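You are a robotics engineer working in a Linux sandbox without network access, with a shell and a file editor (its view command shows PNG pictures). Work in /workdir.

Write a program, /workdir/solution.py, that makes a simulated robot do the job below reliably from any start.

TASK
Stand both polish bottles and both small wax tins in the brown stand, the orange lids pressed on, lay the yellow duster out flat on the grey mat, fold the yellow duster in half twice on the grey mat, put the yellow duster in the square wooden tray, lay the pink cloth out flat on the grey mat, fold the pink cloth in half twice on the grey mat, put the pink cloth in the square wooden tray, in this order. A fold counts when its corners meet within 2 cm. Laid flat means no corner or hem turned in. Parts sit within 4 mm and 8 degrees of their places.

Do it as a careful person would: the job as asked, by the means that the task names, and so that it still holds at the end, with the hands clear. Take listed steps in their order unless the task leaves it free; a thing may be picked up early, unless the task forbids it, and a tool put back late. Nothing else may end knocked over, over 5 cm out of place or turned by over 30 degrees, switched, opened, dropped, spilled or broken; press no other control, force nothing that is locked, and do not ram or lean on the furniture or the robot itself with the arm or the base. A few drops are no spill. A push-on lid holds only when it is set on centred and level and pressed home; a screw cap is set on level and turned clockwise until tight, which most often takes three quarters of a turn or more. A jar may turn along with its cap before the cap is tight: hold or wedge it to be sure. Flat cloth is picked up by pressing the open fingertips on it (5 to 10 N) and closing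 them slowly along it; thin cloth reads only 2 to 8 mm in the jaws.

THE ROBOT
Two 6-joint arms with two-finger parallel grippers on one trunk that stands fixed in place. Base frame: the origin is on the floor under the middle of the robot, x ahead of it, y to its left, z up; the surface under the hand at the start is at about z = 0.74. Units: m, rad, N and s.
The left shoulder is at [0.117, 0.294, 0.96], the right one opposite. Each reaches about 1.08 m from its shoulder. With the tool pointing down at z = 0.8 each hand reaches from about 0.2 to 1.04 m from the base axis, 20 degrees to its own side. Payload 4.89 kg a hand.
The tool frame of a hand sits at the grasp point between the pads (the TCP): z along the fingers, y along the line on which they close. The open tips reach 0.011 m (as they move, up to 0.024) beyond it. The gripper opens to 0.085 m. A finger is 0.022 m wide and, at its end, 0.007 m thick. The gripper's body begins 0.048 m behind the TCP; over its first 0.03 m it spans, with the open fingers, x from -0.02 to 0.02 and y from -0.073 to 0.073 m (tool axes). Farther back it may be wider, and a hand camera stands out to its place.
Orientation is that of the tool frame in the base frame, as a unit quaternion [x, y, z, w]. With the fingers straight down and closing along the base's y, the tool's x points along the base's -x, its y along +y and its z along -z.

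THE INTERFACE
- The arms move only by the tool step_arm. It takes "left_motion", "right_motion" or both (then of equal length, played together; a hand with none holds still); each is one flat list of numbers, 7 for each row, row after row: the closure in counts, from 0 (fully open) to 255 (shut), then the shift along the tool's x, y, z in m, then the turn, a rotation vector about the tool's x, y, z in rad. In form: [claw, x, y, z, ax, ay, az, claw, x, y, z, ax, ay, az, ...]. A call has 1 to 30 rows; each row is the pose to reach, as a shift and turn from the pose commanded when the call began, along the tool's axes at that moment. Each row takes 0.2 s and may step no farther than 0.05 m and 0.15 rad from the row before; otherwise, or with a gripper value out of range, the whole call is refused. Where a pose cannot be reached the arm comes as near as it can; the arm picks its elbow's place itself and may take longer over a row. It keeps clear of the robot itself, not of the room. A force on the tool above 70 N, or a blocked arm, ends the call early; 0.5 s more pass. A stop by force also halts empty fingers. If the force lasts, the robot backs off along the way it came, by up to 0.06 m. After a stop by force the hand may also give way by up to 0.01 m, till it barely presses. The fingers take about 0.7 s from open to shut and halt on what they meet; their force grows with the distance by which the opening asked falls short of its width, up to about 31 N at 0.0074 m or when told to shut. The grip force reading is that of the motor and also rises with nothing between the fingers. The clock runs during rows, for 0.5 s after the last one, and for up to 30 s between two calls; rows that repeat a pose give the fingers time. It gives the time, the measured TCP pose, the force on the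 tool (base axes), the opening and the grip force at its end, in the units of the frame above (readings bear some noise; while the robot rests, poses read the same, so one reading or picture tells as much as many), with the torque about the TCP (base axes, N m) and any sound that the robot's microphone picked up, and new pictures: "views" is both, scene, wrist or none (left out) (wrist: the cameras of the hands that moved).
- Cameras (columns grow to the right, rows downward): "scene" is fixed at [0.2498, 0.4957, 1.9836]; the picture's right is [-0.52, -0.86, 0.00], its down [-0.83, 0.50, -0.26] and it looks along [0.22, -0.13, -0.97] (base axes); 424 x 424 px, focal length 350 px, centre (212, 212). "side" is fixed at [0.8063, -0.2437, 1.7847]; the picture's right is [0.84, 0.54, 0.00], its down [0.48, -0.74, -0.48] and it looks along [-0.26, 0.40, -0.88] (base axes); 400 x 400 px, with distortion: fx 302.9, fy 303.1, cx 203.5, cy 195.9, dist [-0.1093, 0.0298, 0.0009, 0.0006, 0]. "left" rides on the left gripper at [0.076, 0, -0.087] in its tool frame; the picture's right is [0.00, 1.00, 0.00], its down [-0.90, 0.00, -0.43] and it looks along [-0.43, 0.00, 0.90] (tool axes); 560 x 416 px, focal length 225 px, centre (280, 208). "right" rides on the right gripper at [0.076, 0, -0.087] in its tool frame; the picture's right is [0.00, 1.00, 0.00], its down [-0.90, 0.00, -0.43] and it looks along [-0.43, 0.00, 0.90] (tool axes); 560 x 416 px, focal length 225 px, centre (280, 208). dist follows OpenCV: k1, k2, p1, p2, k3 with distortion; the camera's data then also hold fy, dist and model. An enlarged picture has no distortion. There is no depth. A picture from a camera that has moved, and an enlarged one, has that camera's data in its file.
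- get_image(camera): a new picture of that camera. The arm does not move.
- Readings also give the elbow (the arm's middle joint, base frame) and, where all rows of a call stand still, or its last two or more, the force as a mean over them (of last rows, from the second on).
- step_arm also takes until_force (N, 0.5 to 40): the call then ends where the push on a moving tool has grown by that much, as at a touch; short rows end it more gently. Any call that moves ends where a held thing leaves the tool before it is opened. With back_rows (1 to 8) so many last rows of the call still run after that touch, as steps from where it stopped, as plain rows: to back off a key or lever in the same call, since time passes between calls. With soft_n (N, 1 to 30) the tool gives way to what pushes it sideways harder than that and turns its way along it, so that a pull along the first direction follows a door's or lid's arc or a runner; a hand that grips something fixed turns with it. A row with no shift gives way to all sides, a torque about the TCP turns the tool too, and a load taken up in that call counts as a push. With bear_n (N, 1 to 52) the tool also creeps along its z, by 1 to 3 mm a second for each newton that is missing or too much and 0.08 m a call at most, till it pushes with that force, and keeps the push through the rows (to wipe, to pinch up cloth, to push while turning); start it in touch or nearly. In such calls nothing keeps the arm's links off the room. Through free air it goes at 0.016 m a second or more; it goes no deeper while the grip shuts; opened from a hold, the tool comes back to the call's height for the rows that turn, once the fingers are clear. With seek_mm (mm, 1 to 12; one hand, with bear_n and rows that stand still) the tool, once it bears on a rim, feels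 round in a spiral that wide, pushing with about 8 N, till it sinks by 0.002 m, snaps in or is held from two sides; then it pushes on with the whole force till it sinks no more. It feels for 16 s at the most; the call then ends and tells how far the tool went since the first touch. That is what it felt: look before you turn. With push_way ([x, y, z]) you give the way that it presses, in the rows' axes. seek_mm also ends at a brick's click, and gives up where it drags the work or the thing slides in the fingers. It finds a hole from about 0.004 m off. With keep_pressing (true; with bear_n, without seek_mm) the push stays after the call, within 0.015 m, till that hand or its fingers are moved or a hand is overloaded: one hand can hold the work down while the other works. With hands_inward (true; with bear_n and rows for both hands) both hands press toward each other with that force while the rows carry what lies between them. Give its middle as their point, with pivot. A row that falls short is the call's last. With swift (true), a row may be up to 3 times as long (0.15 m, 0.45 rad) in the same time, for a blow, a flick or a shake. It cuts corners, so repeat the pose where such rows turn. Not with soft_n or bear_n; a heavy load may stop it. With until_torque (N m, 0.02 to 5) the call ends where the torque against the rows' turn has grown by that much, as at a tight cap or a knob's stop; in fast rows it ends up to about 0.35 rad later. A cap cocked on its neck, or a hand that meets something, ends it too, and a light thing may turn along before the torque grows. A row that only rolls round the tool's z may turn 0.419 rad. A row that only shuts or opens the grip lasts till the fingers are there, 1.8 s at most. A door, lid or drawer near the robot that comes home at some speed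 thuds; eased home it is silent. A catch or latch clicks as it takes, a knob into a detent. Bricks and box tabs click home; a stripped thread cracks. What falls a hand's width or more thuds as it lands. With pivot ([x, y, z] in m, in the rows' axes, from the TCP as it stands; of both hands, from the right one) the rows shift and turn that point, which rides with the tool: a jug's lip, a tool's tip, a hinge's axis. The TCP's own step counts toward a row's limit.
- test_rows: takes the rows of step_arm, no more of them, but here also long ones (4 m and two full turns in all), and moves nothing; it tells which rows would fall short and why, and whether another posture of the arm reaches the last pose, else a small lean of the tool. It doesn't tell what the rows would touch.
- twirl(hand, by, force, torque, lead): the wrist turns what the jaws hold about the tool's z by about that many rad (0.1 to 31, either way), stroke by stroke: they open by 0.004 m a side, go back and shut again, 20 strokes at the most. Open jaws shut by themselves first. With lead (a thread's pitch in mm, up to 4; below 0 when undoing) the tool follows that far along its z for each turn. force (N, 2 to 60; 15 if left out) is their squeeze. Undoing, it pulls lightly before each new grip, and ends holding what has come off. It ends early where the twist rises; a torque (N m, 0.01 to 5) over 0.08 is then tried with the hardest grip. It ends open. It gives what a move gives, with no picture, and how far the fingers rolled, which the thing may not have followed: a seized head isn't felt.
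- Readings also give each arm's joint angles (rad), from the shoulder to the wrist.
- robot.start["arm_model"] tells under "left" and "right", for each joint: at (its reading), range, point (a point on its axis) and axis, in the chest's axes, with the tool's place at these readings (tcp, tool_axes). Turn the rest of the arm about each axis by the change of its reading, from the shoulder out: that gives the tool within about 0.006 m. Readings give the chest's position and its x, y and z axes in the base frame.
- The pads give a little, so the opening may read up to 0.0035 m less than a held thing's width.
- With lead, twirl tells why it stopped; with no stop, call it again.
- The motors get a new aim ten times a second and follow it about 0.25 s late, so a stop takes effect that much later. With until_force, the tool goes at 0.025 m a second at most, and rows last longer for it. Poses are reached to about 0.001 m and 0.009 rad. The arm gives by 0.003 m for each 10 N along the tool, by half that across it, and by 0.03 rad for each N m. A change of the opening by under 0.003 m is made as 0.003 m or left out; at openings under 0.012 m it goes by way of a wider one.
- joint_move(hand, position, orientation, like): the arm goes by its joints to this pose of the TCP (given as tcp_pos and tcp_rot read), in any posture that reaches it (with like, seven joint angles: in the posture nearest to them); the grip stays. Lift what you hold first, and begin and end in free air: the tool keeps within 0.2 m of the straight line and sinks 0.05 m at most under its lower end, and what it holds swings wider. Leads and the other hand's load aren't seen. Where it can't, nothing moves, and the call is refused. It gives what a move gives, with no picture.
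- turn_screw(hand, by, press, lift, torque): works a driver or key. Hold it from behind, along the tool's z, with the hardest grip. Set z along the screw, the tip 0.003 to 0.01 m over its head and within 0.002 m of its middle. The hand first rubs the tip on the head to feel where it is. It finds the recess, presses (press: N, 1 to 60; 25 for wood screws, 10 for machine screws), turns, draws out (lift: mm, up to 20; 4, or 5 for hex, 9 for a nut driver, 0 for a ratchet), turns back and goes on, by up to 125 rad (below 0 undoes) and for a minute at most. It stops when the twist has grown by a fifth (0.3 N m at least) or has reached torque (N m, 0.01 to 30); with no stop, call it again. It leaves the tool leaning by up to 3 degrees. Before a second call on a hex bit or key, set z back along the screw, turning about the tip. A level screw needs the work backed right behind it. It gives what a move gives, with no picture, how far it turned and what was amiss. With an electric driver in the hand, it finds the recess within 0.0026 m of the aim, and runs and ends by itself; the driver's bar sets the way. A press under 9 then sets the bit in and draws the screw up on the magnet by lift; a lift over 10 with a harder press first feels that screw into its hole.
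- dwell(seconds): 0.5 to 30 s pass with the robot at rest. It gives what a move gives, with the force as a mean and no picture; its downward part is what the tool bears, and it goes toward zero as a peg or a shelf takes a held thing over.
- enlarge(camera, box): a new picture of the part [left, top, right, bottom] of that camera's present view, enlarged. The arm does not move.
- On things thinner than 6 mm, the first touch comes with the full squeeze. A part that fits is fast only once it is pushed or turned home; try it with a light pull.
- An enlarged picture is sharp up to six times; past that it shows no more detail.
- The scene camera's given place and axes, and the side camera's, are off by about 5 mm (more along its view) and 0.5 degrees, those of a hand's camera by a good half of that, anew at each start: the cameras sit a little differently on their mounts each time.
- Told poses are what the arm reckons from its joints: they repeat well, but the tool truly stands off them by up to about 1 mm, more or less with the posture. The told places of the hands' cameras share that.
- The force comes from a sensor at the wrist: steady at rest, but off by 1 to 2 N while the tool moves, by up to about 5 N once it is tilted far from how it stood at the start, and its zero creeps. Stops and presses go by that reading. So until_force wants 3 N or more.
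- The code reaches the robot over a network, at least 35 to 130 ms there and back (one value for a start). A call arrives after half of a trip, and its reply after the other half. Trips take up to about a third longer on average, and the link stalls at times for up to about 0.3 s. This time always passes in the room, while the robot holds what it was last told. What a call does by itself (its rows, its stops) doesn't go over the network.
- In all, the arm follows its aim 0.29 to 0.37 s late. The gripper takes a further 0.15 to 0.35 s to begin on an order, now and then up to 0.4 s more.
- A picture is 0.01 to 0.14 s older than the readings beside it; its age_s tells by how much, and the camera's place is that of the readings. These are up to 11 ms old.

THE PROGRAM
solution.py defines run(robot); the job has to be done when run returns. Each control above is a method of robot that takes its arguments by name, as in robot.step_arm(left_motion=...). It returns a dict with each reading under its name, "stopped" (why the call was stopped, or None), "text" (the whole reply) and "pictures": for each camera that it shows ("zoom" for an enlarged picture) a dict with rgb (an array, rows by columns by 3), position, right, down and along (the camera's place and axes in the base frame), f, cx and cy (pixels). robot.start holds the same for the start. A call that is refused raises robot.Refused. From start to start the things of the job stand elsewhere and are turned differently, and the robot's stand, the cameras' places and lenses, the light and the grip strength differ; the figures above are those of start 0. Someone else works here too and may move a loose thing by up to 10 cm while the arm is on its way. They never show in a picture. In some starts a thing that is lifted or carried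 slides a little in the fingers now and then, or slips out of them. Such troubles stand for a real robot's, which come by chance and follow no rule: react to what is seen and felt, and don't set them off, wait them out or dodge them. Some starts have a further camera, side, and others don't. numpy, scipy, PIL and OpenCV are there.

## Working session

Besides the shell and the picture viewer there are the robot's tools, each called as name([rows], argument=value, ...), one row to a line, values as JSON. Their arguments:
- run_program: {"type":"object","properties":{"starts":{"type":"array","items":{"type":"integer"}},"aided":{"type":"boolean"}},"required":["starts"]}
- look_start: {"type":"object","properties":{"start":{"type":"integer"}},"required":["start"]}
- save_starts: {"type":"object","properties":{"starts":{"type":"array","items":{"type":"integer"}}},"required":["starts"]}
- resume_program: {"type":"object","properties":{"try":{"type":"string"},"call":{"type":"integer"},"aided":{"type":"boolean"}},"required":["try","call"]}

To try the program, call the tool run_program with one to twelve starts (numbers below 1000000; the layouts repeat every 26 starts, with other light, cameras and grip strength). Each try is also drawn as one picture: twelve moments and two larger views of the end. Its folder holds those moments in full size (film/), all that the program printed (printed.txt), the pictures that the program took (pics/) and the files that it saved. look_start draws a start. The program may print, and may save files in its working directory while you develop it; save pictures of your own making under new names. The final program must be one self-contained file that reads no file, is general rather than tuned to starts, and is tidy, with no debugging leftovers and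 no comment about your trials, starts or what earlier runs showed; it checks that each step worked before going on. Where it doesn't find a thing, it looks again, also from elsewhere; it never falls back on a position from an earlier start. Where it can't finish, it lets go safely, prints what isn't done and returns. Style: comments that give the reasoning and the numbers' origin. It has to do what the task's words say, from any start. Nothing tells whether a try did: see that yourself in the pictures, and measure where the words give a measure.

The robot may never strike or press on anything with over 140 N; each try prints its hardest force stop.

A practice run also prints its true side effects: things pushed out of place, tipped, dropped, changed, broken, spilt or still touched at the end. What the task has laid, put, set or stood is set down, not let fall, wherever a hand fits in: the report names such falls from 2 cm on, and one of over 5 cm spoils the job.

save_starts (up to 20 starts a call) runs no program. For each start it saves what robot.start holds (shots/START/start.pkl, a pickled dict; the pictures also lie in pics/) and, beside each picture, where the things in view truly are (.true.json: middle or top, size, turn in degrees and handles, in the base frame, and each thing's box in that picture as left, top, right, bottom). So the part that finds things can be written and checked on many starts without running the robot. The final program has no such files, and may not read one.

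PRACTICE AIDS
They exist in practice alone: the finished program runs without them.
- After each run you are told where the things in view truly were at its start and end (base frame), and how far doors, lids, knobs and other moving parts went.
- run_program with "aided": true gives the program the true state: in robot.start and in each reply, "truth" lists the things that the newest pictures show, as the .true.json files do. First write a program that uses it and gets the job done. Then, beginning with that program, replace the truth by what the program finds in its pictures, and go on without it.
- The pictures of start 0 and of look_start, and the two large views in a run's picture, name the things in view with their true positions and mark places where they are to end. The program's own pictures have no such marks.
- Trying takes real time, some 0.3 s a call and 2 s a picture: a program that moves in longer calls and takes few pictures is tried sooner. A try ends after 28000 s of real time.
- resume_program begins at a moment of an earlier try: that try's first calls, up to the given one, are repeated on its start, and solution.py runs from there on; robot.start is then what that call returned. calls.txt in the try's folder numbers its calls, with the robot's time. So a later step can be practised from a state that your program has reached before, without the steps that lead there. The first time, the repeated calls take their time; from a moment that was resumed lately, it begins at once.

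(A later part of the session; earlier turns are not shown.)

```bash
cd /workdir; ls; wc -l src/*; cat build.sh; cat exp/c3.py
```

```text
__pycache__
build.sh
exp
log.txt
old
pics
runs
shots
solution.py
src
start0
tmp
    70 src/00_head.py
   156 src/10_arms.py
   181 src/20_camera.py
   246 src/30_rig.py
   335 src/40_parts.py
   192 src/50_scan.py
   276 src/55_hands.py
   426 src/60_cloth.py
  1882 total
#!/bin/bash
# ./build.sh exp/x.py : dev build with that main;  ./build.sh dev : real main with logs;  ./build.sh final
cd /workdir
case "$1" in
 final) cat src/*.py | grep -v '# dev$' | python3 -c "
import sys,re
s=sys.stdin.read(); s=re.sub(r'\n{4,}','\n\n\n',s); print(s.rstrip())" > solution.py ;;
 dev) cat src/*.py > solution.py ;;
 *) cat src/*.py "$@" > solution.py ;;
esac
python3 -m py_compile solution.py && cp solution.py tmp/sol.py


def run(robot):
    rig = Rig(robot)
    h = int(round(robot.start['pictures']['scene']['position'][0] * 1e4))
    rng = np.random.default_rng(h)
    rig.survey()
    pickle.dump((rig.mount, rig.grey, rig.mat), open('rig.pkl', 'wb'))
    rig.travel({LEFT: rig.park(LEFT)})
    parts = Parts(rig)
    try:
        parts.run(10)
    except Trouble as e:
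        note('PARTSFAILED', e)
    note('parts done', rig.state['time'], time.time() - _T0)
    rig.keep_clear_of('stand', parts.stand, parts.along if parts.along is not None else way(np.pi / 2), STAND_HALF, SEAT[LID] + LID.height)
    rig.keep_clear_of('bottles', parts.stand + [0, -0.07], way(np.pi / 2), (0.05, 0.02), SEAT[BOTTLE] + BOTTLE.height)
    tray, hands = Tray(rig), Hands(rig)
    tray.find()
    note('tray', tray.middle, tray.along, [t for t in rig.truth if 'tray' in t['name']])
    for n, fabric in enumerate((YELLOW, PINK)):
        if time.time() - _T0 > 2300: break
        V.update(clamp=bool(rng.random() < 0.6), deep=float(rng.choice([0.031, 0.04])), fold1='AB'[int(rng.random() < 0.6)], fold2='cd'[int(rng.random() < 0.6)], stow='km'[int(rng.random() < 0.4)], peek=False)
        note('CLOTH', fabric.name, V)
        c = Cloth(rig, hands, tray, fabric)
        stage = 0
        try:
            c.locate()
        except Trouble as e:
            note('FAILED', e); continue
        for r in range(20):
            if time.time() - _T0 > 3300: break
            try:
                scan = c.scan()
                V['peek'] = scan.area > 0.8 * SHORT * LONG or stage > 0
                if stage == 0:
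                    flat = c.is_flat(scan)
                    if flat: note('FLAT')
                    if flat or (r >= 9 and scan.area > 0.93 * SHORT * LONG):
                        (c.fold_once if V['fold1'] == 'B' else c.fold_once_a)(scan); stage = 1
                    elif r >= 13: break
                    else: c.flatten(scan)
                elif stage == 1:
                    c.fold_again(scan); stage = 2
                elif stage == 2 and c.errors and c.errors[1] < 0.03:
                    c.stow(scan, c.site - [0.03, 0.02], way(0), MAT_Z); stage = 3
                    V['stow'] = 'km'[V['stow'] == 'k']
                elif stage in (2, 3):
                    tray.find()
                    c.stow(scan, tray.middle, tray.along, TRAY_FLOOR + n * 0.008); stage = 4
                else:
                    break
            except Trouble as e:
                note('TROUBLE', e)
                hands.let_go(c.site)
        if stage < 4: break
    note('end', rig.state['time'], time.time() - _T0)
```

```bash
cd /workdir; cat src/00_head.py src/10_arms.py src/20_camera.py
```

```text
"""Polish stand and cloth folding for a two-armed robot.

The job: stand two bottles and two tins in the stand and press the lids on; then, for each of two
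cloths, lay it flat on the mat, fold it twice and put it in the tray.

Everything is measured with the hand cameras, which are first calibrated on the mat's grain. Each
step is a loop of look, act and look again, so a slip or a moved thing only costs another round.
Lengths are in m, angles in rad, forces in N, all in the base frame unless said otherwise.
"""
import itertools
import pickle  # dev
import re
import time  # dev
from contextlib import suppress
from dataclasses import dataclass
from functools import cached_property

import cv2
import numpy as np
from scipy.optimize import least_squares
from scipy.spatial.transform import Rotation

np.set_printoptions(precision=4, suppress=True, linewidth=200)  # dev
_LOG = open('log.txt', 'w')  # dev
_T0 = time.time()  # dev
def note(*a): _LOG.write(' '.join(str(x) for x in a) + '\n'); _LOG.flush()  # dev

LEFT, RIGHT = 'left', 'right'
HANDS = (LEFT, RIGHT)
SIDE = {LEFT: 1, RIGHT: -1}

# The bench, which stands square to the robot. Its place is found anew at each start.
TABLE_Z = 0.740
MAT_Z = TABLE_Z + 0.002
MAT_HALF = np.array([0.275, 0.25])
BENCH = np.array([[-0.305, -0.585], [0.325, 0.585]])    # its corners, from the middle of the mat
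WALLS = BENCH[1] + 0.01             # the back wall and the left wall

JAW = 0.085                         # full opening


class Trouble(Exception):
    """A move or a step did not go as planned; the caller looks again and decides."""


def unit(v):
    return np.asarray(v, float) / (np.linalg.norm(v) + 1e-12)


def way(angle):
    """The level unit vector at this angle from the x axis."""
    return np.array([np.cos(angle), np.sin(angle)])


def bearing(v):
    return np.arctan2(v[1], v[0])


def across(v):
    """v turned a quarter turn to the left."""
    return np.array([-v[1], v[0]])


def wrap(angle, period=2 * np.pi):
    return (angle + period / 2) % period - period / 2


def dist(a, b):
    return float(np.linalg.norm(np.asarray(a) - np.asarray(b)))


# ---------------------------------------------------------------------------------------------
# Arm geometry
#
# A pose is six numbers: x, y, z, yaw, lean_x, lean_y. The tool points down, is turned by yaw and
# then leaned so that the fingers point along the lean vector by its length in rad. At yaw 0 the
# jaws close along y and the camera is on the robot's side. Straight blends of such poses never
# wind the wrist past its stop, as blends of quaternions might.
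# ---------------------------------------------------------------------------------------------
DOWN = np.diag([-1.0, 1.0, -1.0])
# Link lengths, read off robot.start["arm_model"].
SHOULDER = {hand: np.array([0.06, 0.42 * SIDE[hand], 0.96]) for hand in HANDS}
UPPER_ARM, FOREARM, INSET, WRIST, TOOL = 0.425, 0.392, 0.134, 0.0997, 0.2422
SPAN = (0.23, 0.803)    # shoulder to wrist: clear of the shoulder, and 2 % short of a straight arm
ROLL_LIMIT = 2.95       # the last joint stops at 3.05
# Balls (x, y, z, radius; tool axes) that cover fingers, knuckles, body, camera, cable box, wrist.
TOOL_BALLS = np.array([[0, 0, -0.01, 0.022], [0, 0.025, -0.055, 0.03], [0, -0.025, -0.055, 0.03],
                       [0, 0, -0.10, 0.043], [0.085, 0, -0.11, 0.035], [-0.05, 0, -0.11, 0.033],
                       [0, 0, -0.15, 0.045], [0, 0, -0.20, 0.045], [0, 0, -0.242, 0.05],
                       [0, 0, -0.275, 0.045]])


def pose(xy, z, yaw=0.0, lean=(0.0, 0.0)):
    return np.array([xy[0], xy[1], z, yaw, lean[0], lean[1]], float)


def raised(q, by):
    return q + np.array([0, 0, by, 0, 0, 0])


def at_height(q, z):
    return raised(q, z - q[2])


def frames(poses):
    """The tool's axes (as columns) for each pose."""
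    q = np.atleast_2d(poses)
    zero = np.zeros(len(q))
    lean = Rotation.from_rotvec(np.column_stack([q[:, 5], -q[:, 4], zero]))
    return (lean * Rotation.from_rotvec(np.column_stack([zero, zero, q[:, 3]]))).as_matrix() @ DOWN


def heading(hand, xy):
    """Bearing of the arm's plane when its wrist is over xy; the wrist sits INSET off that plane."""
    d = np.asarray(xy)[..., :2] - SHOULDER[hand][:2]
    inset = np.arcsin(np.minimum(1, INSET / np.linalg.norm(d, axis=-1)))
    return np.arctan2(d[..., 1], d[..., 0]) + SIDE[hand] * inset


class Posture:
    """Elbow-up inverse kinematics for a list of poses, with the arm as a chain of balls."""
    RADII = np.r_[TOOL_BALLS[:, 3], [0.047] * 11, [0.068] * 3, [0.062] * 5]

    def __init__(self, hand, poses):
        self.shoulder = SHOULDER[hand]
        self.q = q = np.atleast_2d(poses)
        self.axes = axes = frames(q)
        self.wrist = q[:, :3] - TOOL * axes[:, :, 2]
        psi = heading(hand, self.wrist)
        self.ahead = np.column_stack([np.cos(psi), np.sin(psi), 0 * psi])
        normal = np.column_stack([-np.sin(psi), np.cos(psi), 0 * psi])
        self.outward = SIDE[hand] * normal
        link = np.cross(axes[:, :, 2], normal)
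        self.link = link / np.linalg.norm(link, axis=1, keepdims=True)
        self.reach = self.wrist - WRIST * self.link + INSET * self.outward - self.shoulder
        self.span = np.linalg.norm(self.reach, axis=1)
        self.rough_roll = psi - q[:, 3]

    @cached_property
    def roll(self):
        x, z = self.axes[:, :, 0], self.axes[:, :, 2]
        roll = np.arctan2(np.sum(np.cross(x, self.link) * z, axis=1), -np.sum(self.link * x, axis=1))
        return self.rough_roll + wrap(roll - self.rough_roll)

    @cached_property
    def centres(self):
        """Of the balls: tool, two wrist links, forearm, elbow and upper arm."""
        bend = (UPPER_ARM ** 2 + self.span ** 2 - FOREARM ** 2) / (2 * UPPER_ARM * self.span)
        rise = np.arctan2(self.reach[:, 2], np.sum(self.reach * self.ahead, axis=1)) + np.arccos(np.clip(bend, -1, 1))
        upper = UPPER_ARM * (np.cos(rise)[:, None] * self.ahead + np.sin(rise)[:, None] * [0, 0, 1])
        elbow = self.shoulder + upper
        balls = [self.q[:, :3] + self.axes @ ball[:3] for ball in TOOL_BALLS]
        balls += [self.wrist - t * self.link for t in (0.05, 0.1, 0.125)]
        balls += [self.wrist - WRIST * self.link + t * self.outward for t in (0.06, 0.12, 0.16)]
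        balls += [elbow + t * (self.reach - upper) for t in (0.17, 0.33, 0.5, 0.67, 0.83)]
        balls += [elbow - t * self.outward for t in (0.0, 0.08, 0.15)]
        balls += [elbow - INSET * self.outward - t * upper for t in (0.2, 0.4, 0.6, 0.8, 1.0)]
        return np.stack(balls, axis=1)

    def in_reach(self):
        return (self.span > SPAN[0]) & (self.span < SPAN[1]) & (np.abs(self.roll) < ROLL_LIMIT)

    def room(self, corner, boxes=()):
        """Clearance to the two walls that meet at corner, to boxes and, fingers aside, to the bench."""
        gaps = [(corner - self.centres[:, :, :2]).min(axis=2) - self.RADII,
                self.centres[:, 3:, 2] - self.RADII[3:] - TABLE_Z]
        for low, high in boxes:
            outside = np.maximum(np.maximum(low - self.centres, self.centres - high), 0)
            gaps.append(np.linalg.norm(outside, axis=2) - self.RADII)
        return np.hstack(gaps).min(axis=1)

    def gap_to(self, other):
        """Clearance to the other arm, pose by pose (either may hold a single pose)."""
        d = np.linalg.norm(self.centres[:, :, None] - other.centres[:, None], axis=-1)
        return (d - self.RADII[:, None] - self.RADII).min(axis=(1, 2))


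def tip_reach(gap):
    """How far the fingertips reach beyond the TCP: they swing on links of 0.057."""
    return np.sqrt(0.057 ** 2 - (gap / 2 - 0.006) ** 2) - 0.0327


def backed(poses, by):
    """The poses drawn back along the fingers: from where the tips are to be to where the TCP is."""
    q = np.array(poses, float)
    q[..., :3] -= by * frames(q)[:, :, 2].reshape(q[..., :3].shape)
    return q


def within_reach(hand, poses, back=0.0):
    """The poses, each leaned along the arm by the least angle that brings it into reach.

    With back, they give a point that far beyond the TCP, and the TCP's poses are returned.
    """
    q = np.array(np.atleast_2d(poses), float)
    ahead = way(heading(hand, q)).T
    for _ in range(45):
        span = Posture(hand, backed(q, back)).span
        step = 0.02 * ((span > SPAN[1] - 0.003).astype(float) - (span < SPAN[0] + 0.003))
        if not step.any():
            break
        q[:, 4:6] += step[:, None] * ahead
    return backed(q if np.ndim(poses) == 2 else q[0], back)


def blend(paths, step=0.045):
    """Fills in waypoints, for all hands alike, till each step is short enough for one row."""
    paths = {hand: np.array(path, float) for hand, path in paths.items()}
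    dense = {hand: [] for hand in paths}
    for i in range(1, len(next(iter(paths.values())))):
        count = 1
        for path in paths.values():
            d = path[i] - path[i - 1]
            turn = abs(d[3]) + np.hypot(d[4], d[5])
            count = max(count, int(np.ceil(max(np.linalg.norm(d[:3]) / step, turn / 0.14))))
        for hand, path in paths.items():
            dense[hand] += list(np.linspace(path[i - 1], path[i], count + 1)[1:])
    return {hand: np.array(rows) for hand, rows in dense.items()}


def thin_out(path, step):
    """Waypoints along the same path, evenly spaced; a radian of turn counts as 0.15 m."""
    path = np.array(path)
    run = np.r_[0, np.cumsum(np.linalg.norm(np.diff(path[:, :4], axis=0) * [1, 1, 1, 0.15], axis=1))]
    marks = np.linspace(0, run[-1], int(run[-1] / step) + 2)
    return np.column_stack([np.interp(marks, run, column) for column in path.T])


# ---------------------------------------------------------------------------------------------
# Pictures
# ---------------------------------------------------------------------------------------------
CAMERA_AT = np.array([0.076, 0, -0.087])                                # in the tool's axes
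CAMERA_AXES = np.array([[0, 1, 0], [-0.903, 0, -0.43], [-0.43, 0, 0.903]])  # right, down, along
CLEAR_SIGHT = np.array([-0.14, 0, 0.99])    # meets the bench midway in the view above the fingers


class View:
    """A picture with its camera. mount corrects a hand camera: turn and shift in its own axes."""

    def __init__(self, picture, mount=None):
        self.picture = picture
        self.rgb = picture['rgb']
        self.on_hand = mount is not None
        self.axes = np.array([picture['right'], picture['down'], picture['along']], float)
        self.place = np.array(picture['position'], float)
        if self.on_hand:
            self.place = self.place + mount[3:] @ self.axes
            self.axes = Rotation.from_rotvec(mount[:3]).as_matrix() @ self.axes
        # The told centre counts from the picture's edge, array indices from a pixel's middle.
        self.lens = np.array([[picture['f'], 0, picture['cx'] - 0.5],
                              [0, picture.get('fy', picture['f']), picture['cy'] - 0.5], [0, 0, 1]])

    def pixel(self, points):
        h = (np.asarray(points) - self.place) @ (self.lens @ self.axes).T
        return h[..., :2] / h[..., 2:]

    def ray(self, pixels):
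        pixels = np.asarray(pixels, float)
        h = np.concatenate([pixels, np.ones(pixels.shape[:-1] + (1,))], axis=-1)
        return h @ np.linalg.inv(self.lens @ self.axes).T

    def ground(self, pixels, z):
        """Where the pixels' rays meet the level z (x and y only)."""
        d = self.ray(pixels)
        return self.place[:2] + d[..., :2] * (z - self.place[2]) / d[..., 2:]

    def free(self):
        """1 where the hand's own open fingers cannot be in the picture."""
        v, u = np.indices(self.rgb.shape[:2])
        x = np.abs(u - self.lens[0, 2]) / self.lens[0, 0]
        y = (v - self.lens[1, 2]) / self.lens[1, 1]
        free = (y < 0.13) | ((x < 0.26) & (y < 0.62)) | ((x > 0.64) & (y < 0.40))
        return (free | (not self.on_hand)).astype(np.float32)

    def chroma(self, grey=(100, 100, 100)):
        """log(R/G), log(B/G) and log(G), each against the given grey: free of cast and exposure."""
        log = np.log((cv2.GaussianBlur(self.rgb.astype(np.float32), (0, 0), 0.7) + 2)
                     / (np.asarray(grey, np.float32) + 2))
        return log[..., 0] - log[..., 1], log[..., 2] - log[..., 1], log[..., 1]

    def grain(self, coarse=3.0):
        """Fine texture at even contrast, with shadows and shading taken out."""
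        g = cv2.GaussianBlur(np.log(self.rgb.astype(np.float32).sum(axis=2) + 10), (0, 0), 0.7)
        g -= cv2.GaussianBlur(g, (0, 0), coarse)
        return g / np.sqrt(cv2.GaussianBlur(g * g, (0, 0), coarse) + 1e-5)


class Grid:
    """A map of part of the bench: columns run along x, rows along y."""

    def __init__(self, centre, half, cell):
        self.cell = cell
        self.origin = np.asarray(centre)[:2] - half
        self.size = tuple(int(n) for n in np.ceil(2 * np.broadcast_to(half, 2) / cell))

    def xy(self, cells):
        return self.origin + self.cell * np.asarray(cells, float)

    def cells(self, xy):
        return (np.asarray(xy) - self.origin) / self.cell

    def points(self):
        return self.xy(np.dstack(np.meshgrid(np.arange(self.size[0]), np.arange(self.size[1]))))

    def draw(self, view, image, z):
        """The view's image as it would lie on the level z, or on a map of heights."""
        if np.ndim(z):
            pixels = view.pixel(np.dstack([self.points(), z])).astype(np.float32)
            return cv2.remap(image, pixels, None, cv2.INTER_LINEAR)
        plane = np.column_stack([[self.cell, 0, 0], [0, self.cell, 0], [*self.origin, z] - view.place])
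        return cv2.warpPerspective(image, view.lens @ view.axes @ plane, self.size,
                                   flags=cv2.INTER_LINEAR | cv2.WARP_INVERSE_MAP)

    def read(self, image, xy):
        cells = np.clip(np.round(self.cells(xy)).astype(int), 0, np.array(self.size) - 1)
        return image[cells[..., 1], cells[..., 0]]


def peak_shift(before, top, after):
    """Where a parabola through three samples peaks, in steps from the middle one."""
    return np.clip(0.5 * (before - after) / np.minimum(before - 2 * top + after, -1e-9), -1, 1)


def find_box(grid, patch, half, band):
    """The middle and the long axis (within 30 degrees of y) of the rectangle that has the patch
    in a band inside its edge and none in a band outside; None if even the best fits poorly."""
    n = int((np.hypot(*half) + 1.5 * band) / grid.cell)
    cells = grid.cell * np.dstack(np.meshgrid(*[np.arange(-n, n + 1)] * 2))
    best = (0, None, None)
    for angle in np.pi / 2 + np.radians(np.arange(-30, 31, 1.5)):
        out = (np.abs(cells @ np.array([way(angle), across(way(angle))]).T) - half).max(axis=2)
        inside, ring = (out < 0) & (out > -band), (out > 0) & (out < band)
        _, score, _, cell = cv2.minMaxLoc(cv2.filter2D(patch, -1, inside / inside.sum() - ring / ring.sum()))
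        best = max(best, (score, grid.xy(cell), way(angle)), key=lambda b: b[0])
    note('box', best)  # dev
    return best[1:] if best[0] > 0.4 else None


def find_mat(views):
    """The mat's middle: where a band inside its rim is grey and a band outside is bench green."""
    grid = Grid((0.7, 0.15), np.array([0.7, 0.9]), 0.004)
    inner, band = np.round(MAT_HALF / grid.cell).astype(int), 6
    weight, green = 0, 0
    for view in views:
        red, blue, _ = view.chroma()
        index = np.where(np.abs(red - blue) < 0.3, -(red + blue) / 2, 0)
        seen = grid.draw(view, view.free(), MAT_Z)
        green += seen * grid.draw(view, np.clip(index, 0, 0.15).astype(np.float32), MAT_Z)
        weight += seen
    green = green / np.maximum(weight, 1)

    def box(grow):
        return cv2.boxFilter(green, -1, tuple(int(n) for n in 2 * (inner + grow) + 1), normalize=False,
                             borderType=cv2.BORDER_CONSTANT)

    score = (box(band) - 2 * box(0) + box(-band)) / (4 * band * inner.sum())
    _, best, _, cell = cv2.minMaxLoc(score)
    note('mat', grid.xy(cell), best)  # dev
    # A clean rim scores 0.12; a single green edge elsewhere scores a quarter of that.
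    return grid.xy(cell) if best > 0.045 else None


def fit_mount(pictures, mat):
    """The camera's true seat on the hand, from patches of the mat's grain seen in several views.

    Returns the mount and what is left of the mismatch, or None if too few patches were matched.
    """
    grid = Grid(mat, MAT_HALF - 0.012, 0.0012)
    views = [View(p, np.zeros(6)) for p in pictures]
    maps = [grid.draw(v, v.grain(6.0), MAT_Z) for v in views]
    half, search = 18, 14
    kernel = np.ones((2 * (half + search) + 1,) * 2, np.uint8)
    seen = []
    for view in views:
        red, blue, _ = view.chroma(np.median(grid.draw(view, view.rgb, MAT_Z)[
            grid.draw(view, view.free(), MAT_Z) > 0.5], axis=0))
        bare = view.free() * (np.hypot(red, blue) < 0.15)
        seen.append(cv2.erode(grid.draw(view, bare, MAT_Z), kernel, borderValue=0) > 0.3)
    matches = []
    for a, b in itertools.combinations(range(len(views)), 2):
        here, there = [], []
        for row, col in np.argwhere((seen[a] & seen[b])[::24, ::24]) * 24:
            far = half + search
            fit = cv2.matchTemplate(maps[b][row - far:row + far + 1, col - far:col + far + 1],
                                    maps[a][row - half:row + half + 1, col - half:col + half + 1],
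                                    cv2.TM_CCOEFF_NORMED)
            _, best, _, (u, v) = cv2.minMaxLoc(fit)
            if best > 0.35 and 0 < u < 2 * search and 0 < v < 2 * search:
                here.append((col, row, 0))
                there.append((col + u - search + peak_shift(*fit[v, u - 1:u + 2]),
                              row + v - search + peak_shift(*fit[v - 1:v + 2, u]), 0))
        if here:
            ends = [np.array(cells) * grid.cell + [*grid.origin, MAT_Z] for cells in (here, there)]
            matches.append((a, views[a].pixel(ends[0]), b, views[b].pixel(ends[1])))
    if sum(len(m[1]) for m in matches) < 60:
        return None
    spread = np.array([0.005] * 3 + [0.003, 0.003, 0.005])    # the told doubt in the mount

    def mismatch(x):
        seats = [View(p, x * spread) for p in pictures]
        return np.concatenate([(seats[a].ground(here, MAT_Z) - seats[b].ground(there, MAT_Z)).ravel()
                               for a, here, b, there in matches])

    x = least_squares(lambda x: np.r_[mismatch(x) / 0.0005, x], np.zeros(6), loss='soft_l1').x
    note('mount', x * spread * 1000, sum(len(m[1]) for m in matches), np.median(np.abs(mismatch(0 * x))), np.median(np.abs(mismatch(x))))  # dev
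    return x * spread, float(np.median(np.abs(mismatch(x))))
```

```bash
cd /workdir; cat src/30_rig.py
```

```text
# ---------------------------------------------------------------------------------------------
# The robot: moves, looks and what it has learnt about its cameras and the bench
# ---------------------------------------------------------------------------------------------
TRAVEL_Z = 0.93     # the fingertips clear the bottles in the stand (0.84) by 6 cm


class Rig:
    def __init__(self, robot):
        self.robot = robot
        self.state = robot.start
        self.opening = {hand: JAW for hand in HANDS}
        self.mount = {hand: np.zeros(6) for hand in HANDS}
        self.grey = {}      # the mat's colour as each hand's camera sees it
        self.pressed = False
        self.snaps = 0
        self.mat = None
        self.corner = np.array([np.inf, np.inf])    # where the two walls meet
        self.boxes = {}     # things to keep clear of, each as its lowest and its highest corner

    # ----- readings

    def axes(self, hand):
        return Rotation.from_quat(self.state[hand + '_tcp_rot']).as_matrix()

    def pose(self, hand):
        axes, place = self.axes(hand), np.array(self.state[hand + '_tcp_pos'])
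        lean = unit(axes[:2, 2]) * np.arccos(np.clip(-axes[2, 2], -1, 1))
        level = Rotation.from_rotvec([-lean[1], lean[0], 0]).apply(axes[:, 0])
        # The last joint's reading settles which whole turn the yaw is in.
        rough = heading(hand, place) + SIDE[hand] * self.state[hand + '_joint angles'][6]
        return pose(place, place[2], rough + wrap(bearing(-level) - rough), lean)

    def gap(self, hand):
        return self.state[hand + '_finger_gap']

    def force(self, hand):
        return np.array(self.state.get(hand + '_mean force', self.state[hand + '_wrist_force']))

    def on_bench(self, xy):
        return bool(np.all((BENCH[0] < xy - self.mat) & (xy - self.mat < BENCH[1])))

    # ----- moving

    def clearance(self, paths, resting=None):
        """The least room to walls, bench and other arm along dense paths; below 0 if out of reach.
        A hand with no path stays where it is, or at its resting pose if one is given."""
        poses = {**(resting or {hand: self.pose(hand) for hand in HANDS}), **paths}
        arms = {hand: Posture(hand, poses[hand]) for hand in HANDS}
        if not all(arms[hand].in_reach().all() for hand in paths):
            return -1.0
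        return min([arms[LEFT].gap_to(arms[RIGHT]).min()]
                   + [arms[hand].room(self.corner, self.boxes.values()).min() for hand in paths])

    def move(self, paths, gap=None, step=0.045, hold=0, despite_loss=False, **options):
        """Takes each hand through its waypoints and returns why it stopped, if asked to stop.

        A waypoint is a pose, or a pose with the opening as a seventh number. gap is an opening to
        go to on the way to the first waypoint, hold a number of rows to stand still at the end.
        With despite_loss the move goes on to its end even if a held thing leaves the fingers.
        """
        full = {}
        for hand, path in paths.items():
            full[hand] = [np.r_[self.pose(hand), self.opening[hand]]]
            for q in np.atleast_2d(path) if np.ndim(path[0]) == 0 else path:
                opening = q[6] if len(q) > 6 else full[hand][-1][6] if gap is None else gap
                full[hand].append(np.r_[q[:6], opening])
            full[hand] += full[hand][-1:] * hold
        rows = blend(full, step)
        while len(next(iter(rows.values()))):
            ends = {hand: rows[hand][:30][-1] for hand in rows}
            shift = max(dist(self.pose(hand)[:3], ends[hand][:3]) for hand in rows)
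            motions = {hand + '_motion': self._rows(hand, rows[hand][:30]) for hand in rows}
            try:
                self.state = self.robot.step_arm(**motions, **options)
            except self.robot.Refused as refusal:
                raise Trouble(str(refusal)) from refusal
            ex = [l for l in self.state['text'].split('\n') if not l.startswith(('time', 'left_', 'right_', 'chest', 'left joints', 'right joints', 'pictures')) and 'changed by as much' not in l]  # dev
            if ex: note('  !!', self.state['time'], ex)  # dev
            self.opening.update({hand: ends[hand][6] for hand in rows})
            self.snaps += any('snap' in line for line in self.state['text'].split('\n') if 'heard' in line)
            stopped = self.state['stopped']
            if stopped and 'as much as was asked' in stopped:
                return stopped
            lost = stopped and despite_loss and re.search(r'row (\d+).*left the tool', stopped)
            if stopped and not lost:
                raise Trouble(stopped)
            # A press leaves the hand's aim up to 2 cm under its place, so the next lift ends low.
            limit = 0.03 if self.pressed else 0.012
            self.pressed = 'bear_n' in options or (self.pressed and shift < 0.01)
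            if not (self.pressed or lost) and any(dist(self.pose(hand)[:3], ends[hand][:3]) > limit for hand in rows):
                raise Trouble('a hand fell short of its pose')
            done = int(lost[1]) - 1 if lost else 30
            rows = blend({hand: [np.r_[self.pose(hand), self.opening[hand]], *rows[hand][done:]] for hand in rows}, 0.049)
        return None

    def _rows(self, hand, poses):
        """Poses as step_arm rows: shifts and turns from the present pose, in the tool's axes."""
        axes = self.axes(hand)
        shift = (poses[:, :3] - self.state[hand + '_tcp_pos']) @ axes
        turn = Rotation.from_matrix(axes.T @ frames(poses)).as_rotvec()
        closure = np.clip(255 * (1 - poses[:, 6] / JAW), 0, 255)
        return np.column_stack([closure, shift, turn]).ravel().tolist()

    def set_gap(self, hands, gap, **options):
        return self.move({hand: self.pose(hand) for hand in hands}, gap, **options)

    def withdraw(self, hands, by):
        """Takes empty hands straight up. Leaving a pressed thing can be told as its loss, which is no matter."""
        self.move({hand: within_reach(hand, [raised(self.pose(hand), z) for z in (by / 2, by)]) for hand in hands},
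                  despite_loss=True)

    def keep_clear_of(self, name, middle, along, half, top):
        """Notes a box on the bench, with 15 mm to spare for the open fingers."""
        extent = np.abs(along) * half[0] + np.abs(across(along)) * half[1] + 0.015
        self.boxes[name] = (np.r_[middle - extent, 0], np.r_[middle + extent, top + 0.015])

    def route(self, goals, floor=TRAVEL_Z):
        """Dense paths to the goals that rise to floor first and come down from it last."""
        paths = {}
        for hand, goal in goals.items():
            here = self.pose(hand)
            far = dist(here[:2], goal[:2]) > 0.02 or abs(here[3] - goal[3]) > 0.2
            low = floor if far else 0
            paths[hand] = [here, at_height(here, max(here[2], low)), at_height(goal, max(goal[2], low)), goal]
        dense = blend(paths)
        moving = np.any([np.abs(np.diff(np.vstack([paths[hand][0], dense[hand]]), axis=0)).max(axis=1) > 1e-6
                         for hand in goals], axis=0)
        moving[-1] = True
        return {hand: within_reach(hand, dense[hand][moving]) for hand in goals}

    def travel(self, goals, gap=None, floor=TRAVEL_Z, hold=0):
        """Free moves to the goals: together if there is room, else in turn, by way of the parks."""
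        paths = self.route(goals, floor)
        if self.clearance(paths) < 0.005:
            for hand in (RIGHT, LEFT):
                away = self.route({hand: self.park(hand)})
                if self.clearance(away) > -0.02:
                    self.move(away, step=0.049)
                paths = self.route(goals, floor)
                if self.clearance(paths) >= 0.005:
                    break
            else:
                for hand in goals:
                    paths = self.route({hand: goals[hand]}, floor)
                    if self.clearance(paths) < 0:
                        raise Trouble('no clear way for the %s hand' % hand)
                    self.move(paths, gap, 0.049, hold)
                return
        self.move(paths, gap, 0.049, hold)

    def park(self, hand):
        """A pose high up at the hand's own side of the mat, out of the other's way."""
        xy = np.array([0.5, 0.42 * SIDE[hand]]) if self.mat is None else np.array(
            [min(self.mat[0] - 0.05, 0.62), self.mat[1] + (0.36 if hand == LEFT else -0.45)])
        return within_reach(hand, pose(xy, 1.05, heading(hand, xy)))

    # ----- looking

    def look(self, hand, box=None):
        """A picture from a hand's camera, enlarged to the pixel box if one is given."""
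        if box is None:
            reply = self.robot.get_image(camera=hand)
        else:
            reply = self.robot.enlarge(camera=hand, box=[int(round(n)) for n in box])
        self.truth = reply.get('truth')  # dev
        return View(reply['pictures'][hand if box is None else 'zoom'], self.mount[hand])

    def look_at(self, hand, centre, half, z=MAT_Z):
        """An enlarged picture of the square round centre, from where the hand stands."""
        axes = self.axes(hand)
        camera = axes @ CAMERA_AXES.T
        local = np.array([[centre[0] + dx, centre[1] + dy, z] for dx in (-half, half) for dy in (-half, half)])
        local = (local - self.state[hand + '_tcp_pos'] - axes @ CAMERA_AT) @ camera
        told = self.robot.start['pictures'][hand] if 'pictures' in self.robot.start else self.look(hand).picture
        pixels = told['f'] * local[:, :2] / np.maximum(local[:, 2:], 0.02) + [told['cx'], told['cy']]
        size = np.array(told['rgb'].shape[1::-1])
        low = np.clip(pixels.min(axis=0), 0, size - 60)
        return self.look(hand, [*low, *np.clip(pixels.max(axis=0), low + 60, size)])

    def vantage(self, hand, centre, height, yaw=0.0, offset=(0, 0)):
        """The pose that puts the camera this high over centre, which it sees above the fingers.
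        Near a wall the hand keeps off and looks on from the side."""
        q = pose(centre, MAT_Z + height - 0.087, yaw)
        for _ in range(4):
            axes = frames(q)[0]
            sight = axes @ CLEAR_SIGHT
            camera = np.r_[centre + np.asarray(offset), MAT_Z] + sight * height / sight[2]
            goal = np.r_[camera - axes @ CAMERA_AT, q[3:]]
            reached = within_reach(hand, goal)
            q = np.r_[goal[:4], (goal[4:] + reached[4:]) / 2]
        for _ in range(4):
            arm = Posture(hand, reached)
            room = (self.corner - arm.centres[0, :, :2] - arm.RADII[:, None]).min(axis=0)
            reached[:2] -= np.clip(0.02 - room, 0, 0.1)
        return within_reach(hand, reached)

    # ----- getting to know the place

    def survey(self):
        """Finds the mat, calibrates both hand cameras on it and takes its grey as their white."""
        start = self.robot.start['pictures']
        views = [View(start[name], self.mount.get(name)) for name in ('scene', *HANDS) if name in start]
        self.mat = find_mat(views)
        for hand in HANDS:
            if self.mat is None:
                self.travel({hand: raised(self.pose(hand), 0.12)}, JAW, hold=1)
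                views.append(self.look(hand))
                self.mat = find_mat(views)
        if self.mat is None:
            raise Trouble('the mat was not found')
        self.corner = self.mat + WALLS
        for hand in HANDS:
            self.travel({h: self.park(h) for h in HANDS if h != hand})
            views = self.calibrate(hand)
            if hand == LEFT:
                self.travel({LEFT: self.vantage(LEFT, self.mat - [0.05, 0], 0.5)}, hold=1)
                closer = find_mat([self.look(LEFT)] + views)
                if closer is not None and dist(closer, self.mat) < 0.04:
                    self.mat, self.corner = closer, closer + WALLS

    def calibrate(self, hand):
        # The part of the mat nearest to the arm, but not so near that the arm is cramped.
        spot = np.clip(SHOULDER[hand][:2] + [0.5, 0], self.mat - MAT_HALF + 0.13, self.mat + MAT_HALF - 0.13)
        psi = heading(hand, spot)
        # Turns reveal the camera's offset, shifts its roll and height, two heights its tilt.
        stations = [(0.30, -1.2, (0, 0)), (0.20, -0.5, (0, 0.03)), (0.20, 0.5, (0, -0.03)),
                    (0.30, 1.2, (0, 0)), (0.32, 0, (-0.05, 0.07)), (0.32, 0, (-0.05, -0.07))]
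        pictures = []
        for _ in range(2):
            for height, turn, offset in stations:
                goal = self.vantage(hand, spot, height, psi + turn, offset)
                if self.clearance({hand: goal}) > 0.01:
                    self.travel({hand: goal}, JAW, floor=0.85, hold=2)
                    pictures.append(self.look(hand).picture)
            fit = fit_mount(pictures, self.mat)
            if fit is not None and fit[1] < 0.0006:
                self.mount[hand] = fit[0]
                break
            spot = spot + 0.05 * unit(self.mat - spot)
        pickle.dump((pictures, self.mat), open('cal_%s.pkl' % hand, 'wb'))  # dev
        views = [View(p, self.mount[hand]) for p in pictures]
        patch = Grid(spot, 0.06, 0.004)
        self.grey[hand] = np.median([patch.draw(v, v.rgb, MAT_Z) for v in views], axis=(0, 1, 2))
        return views
```

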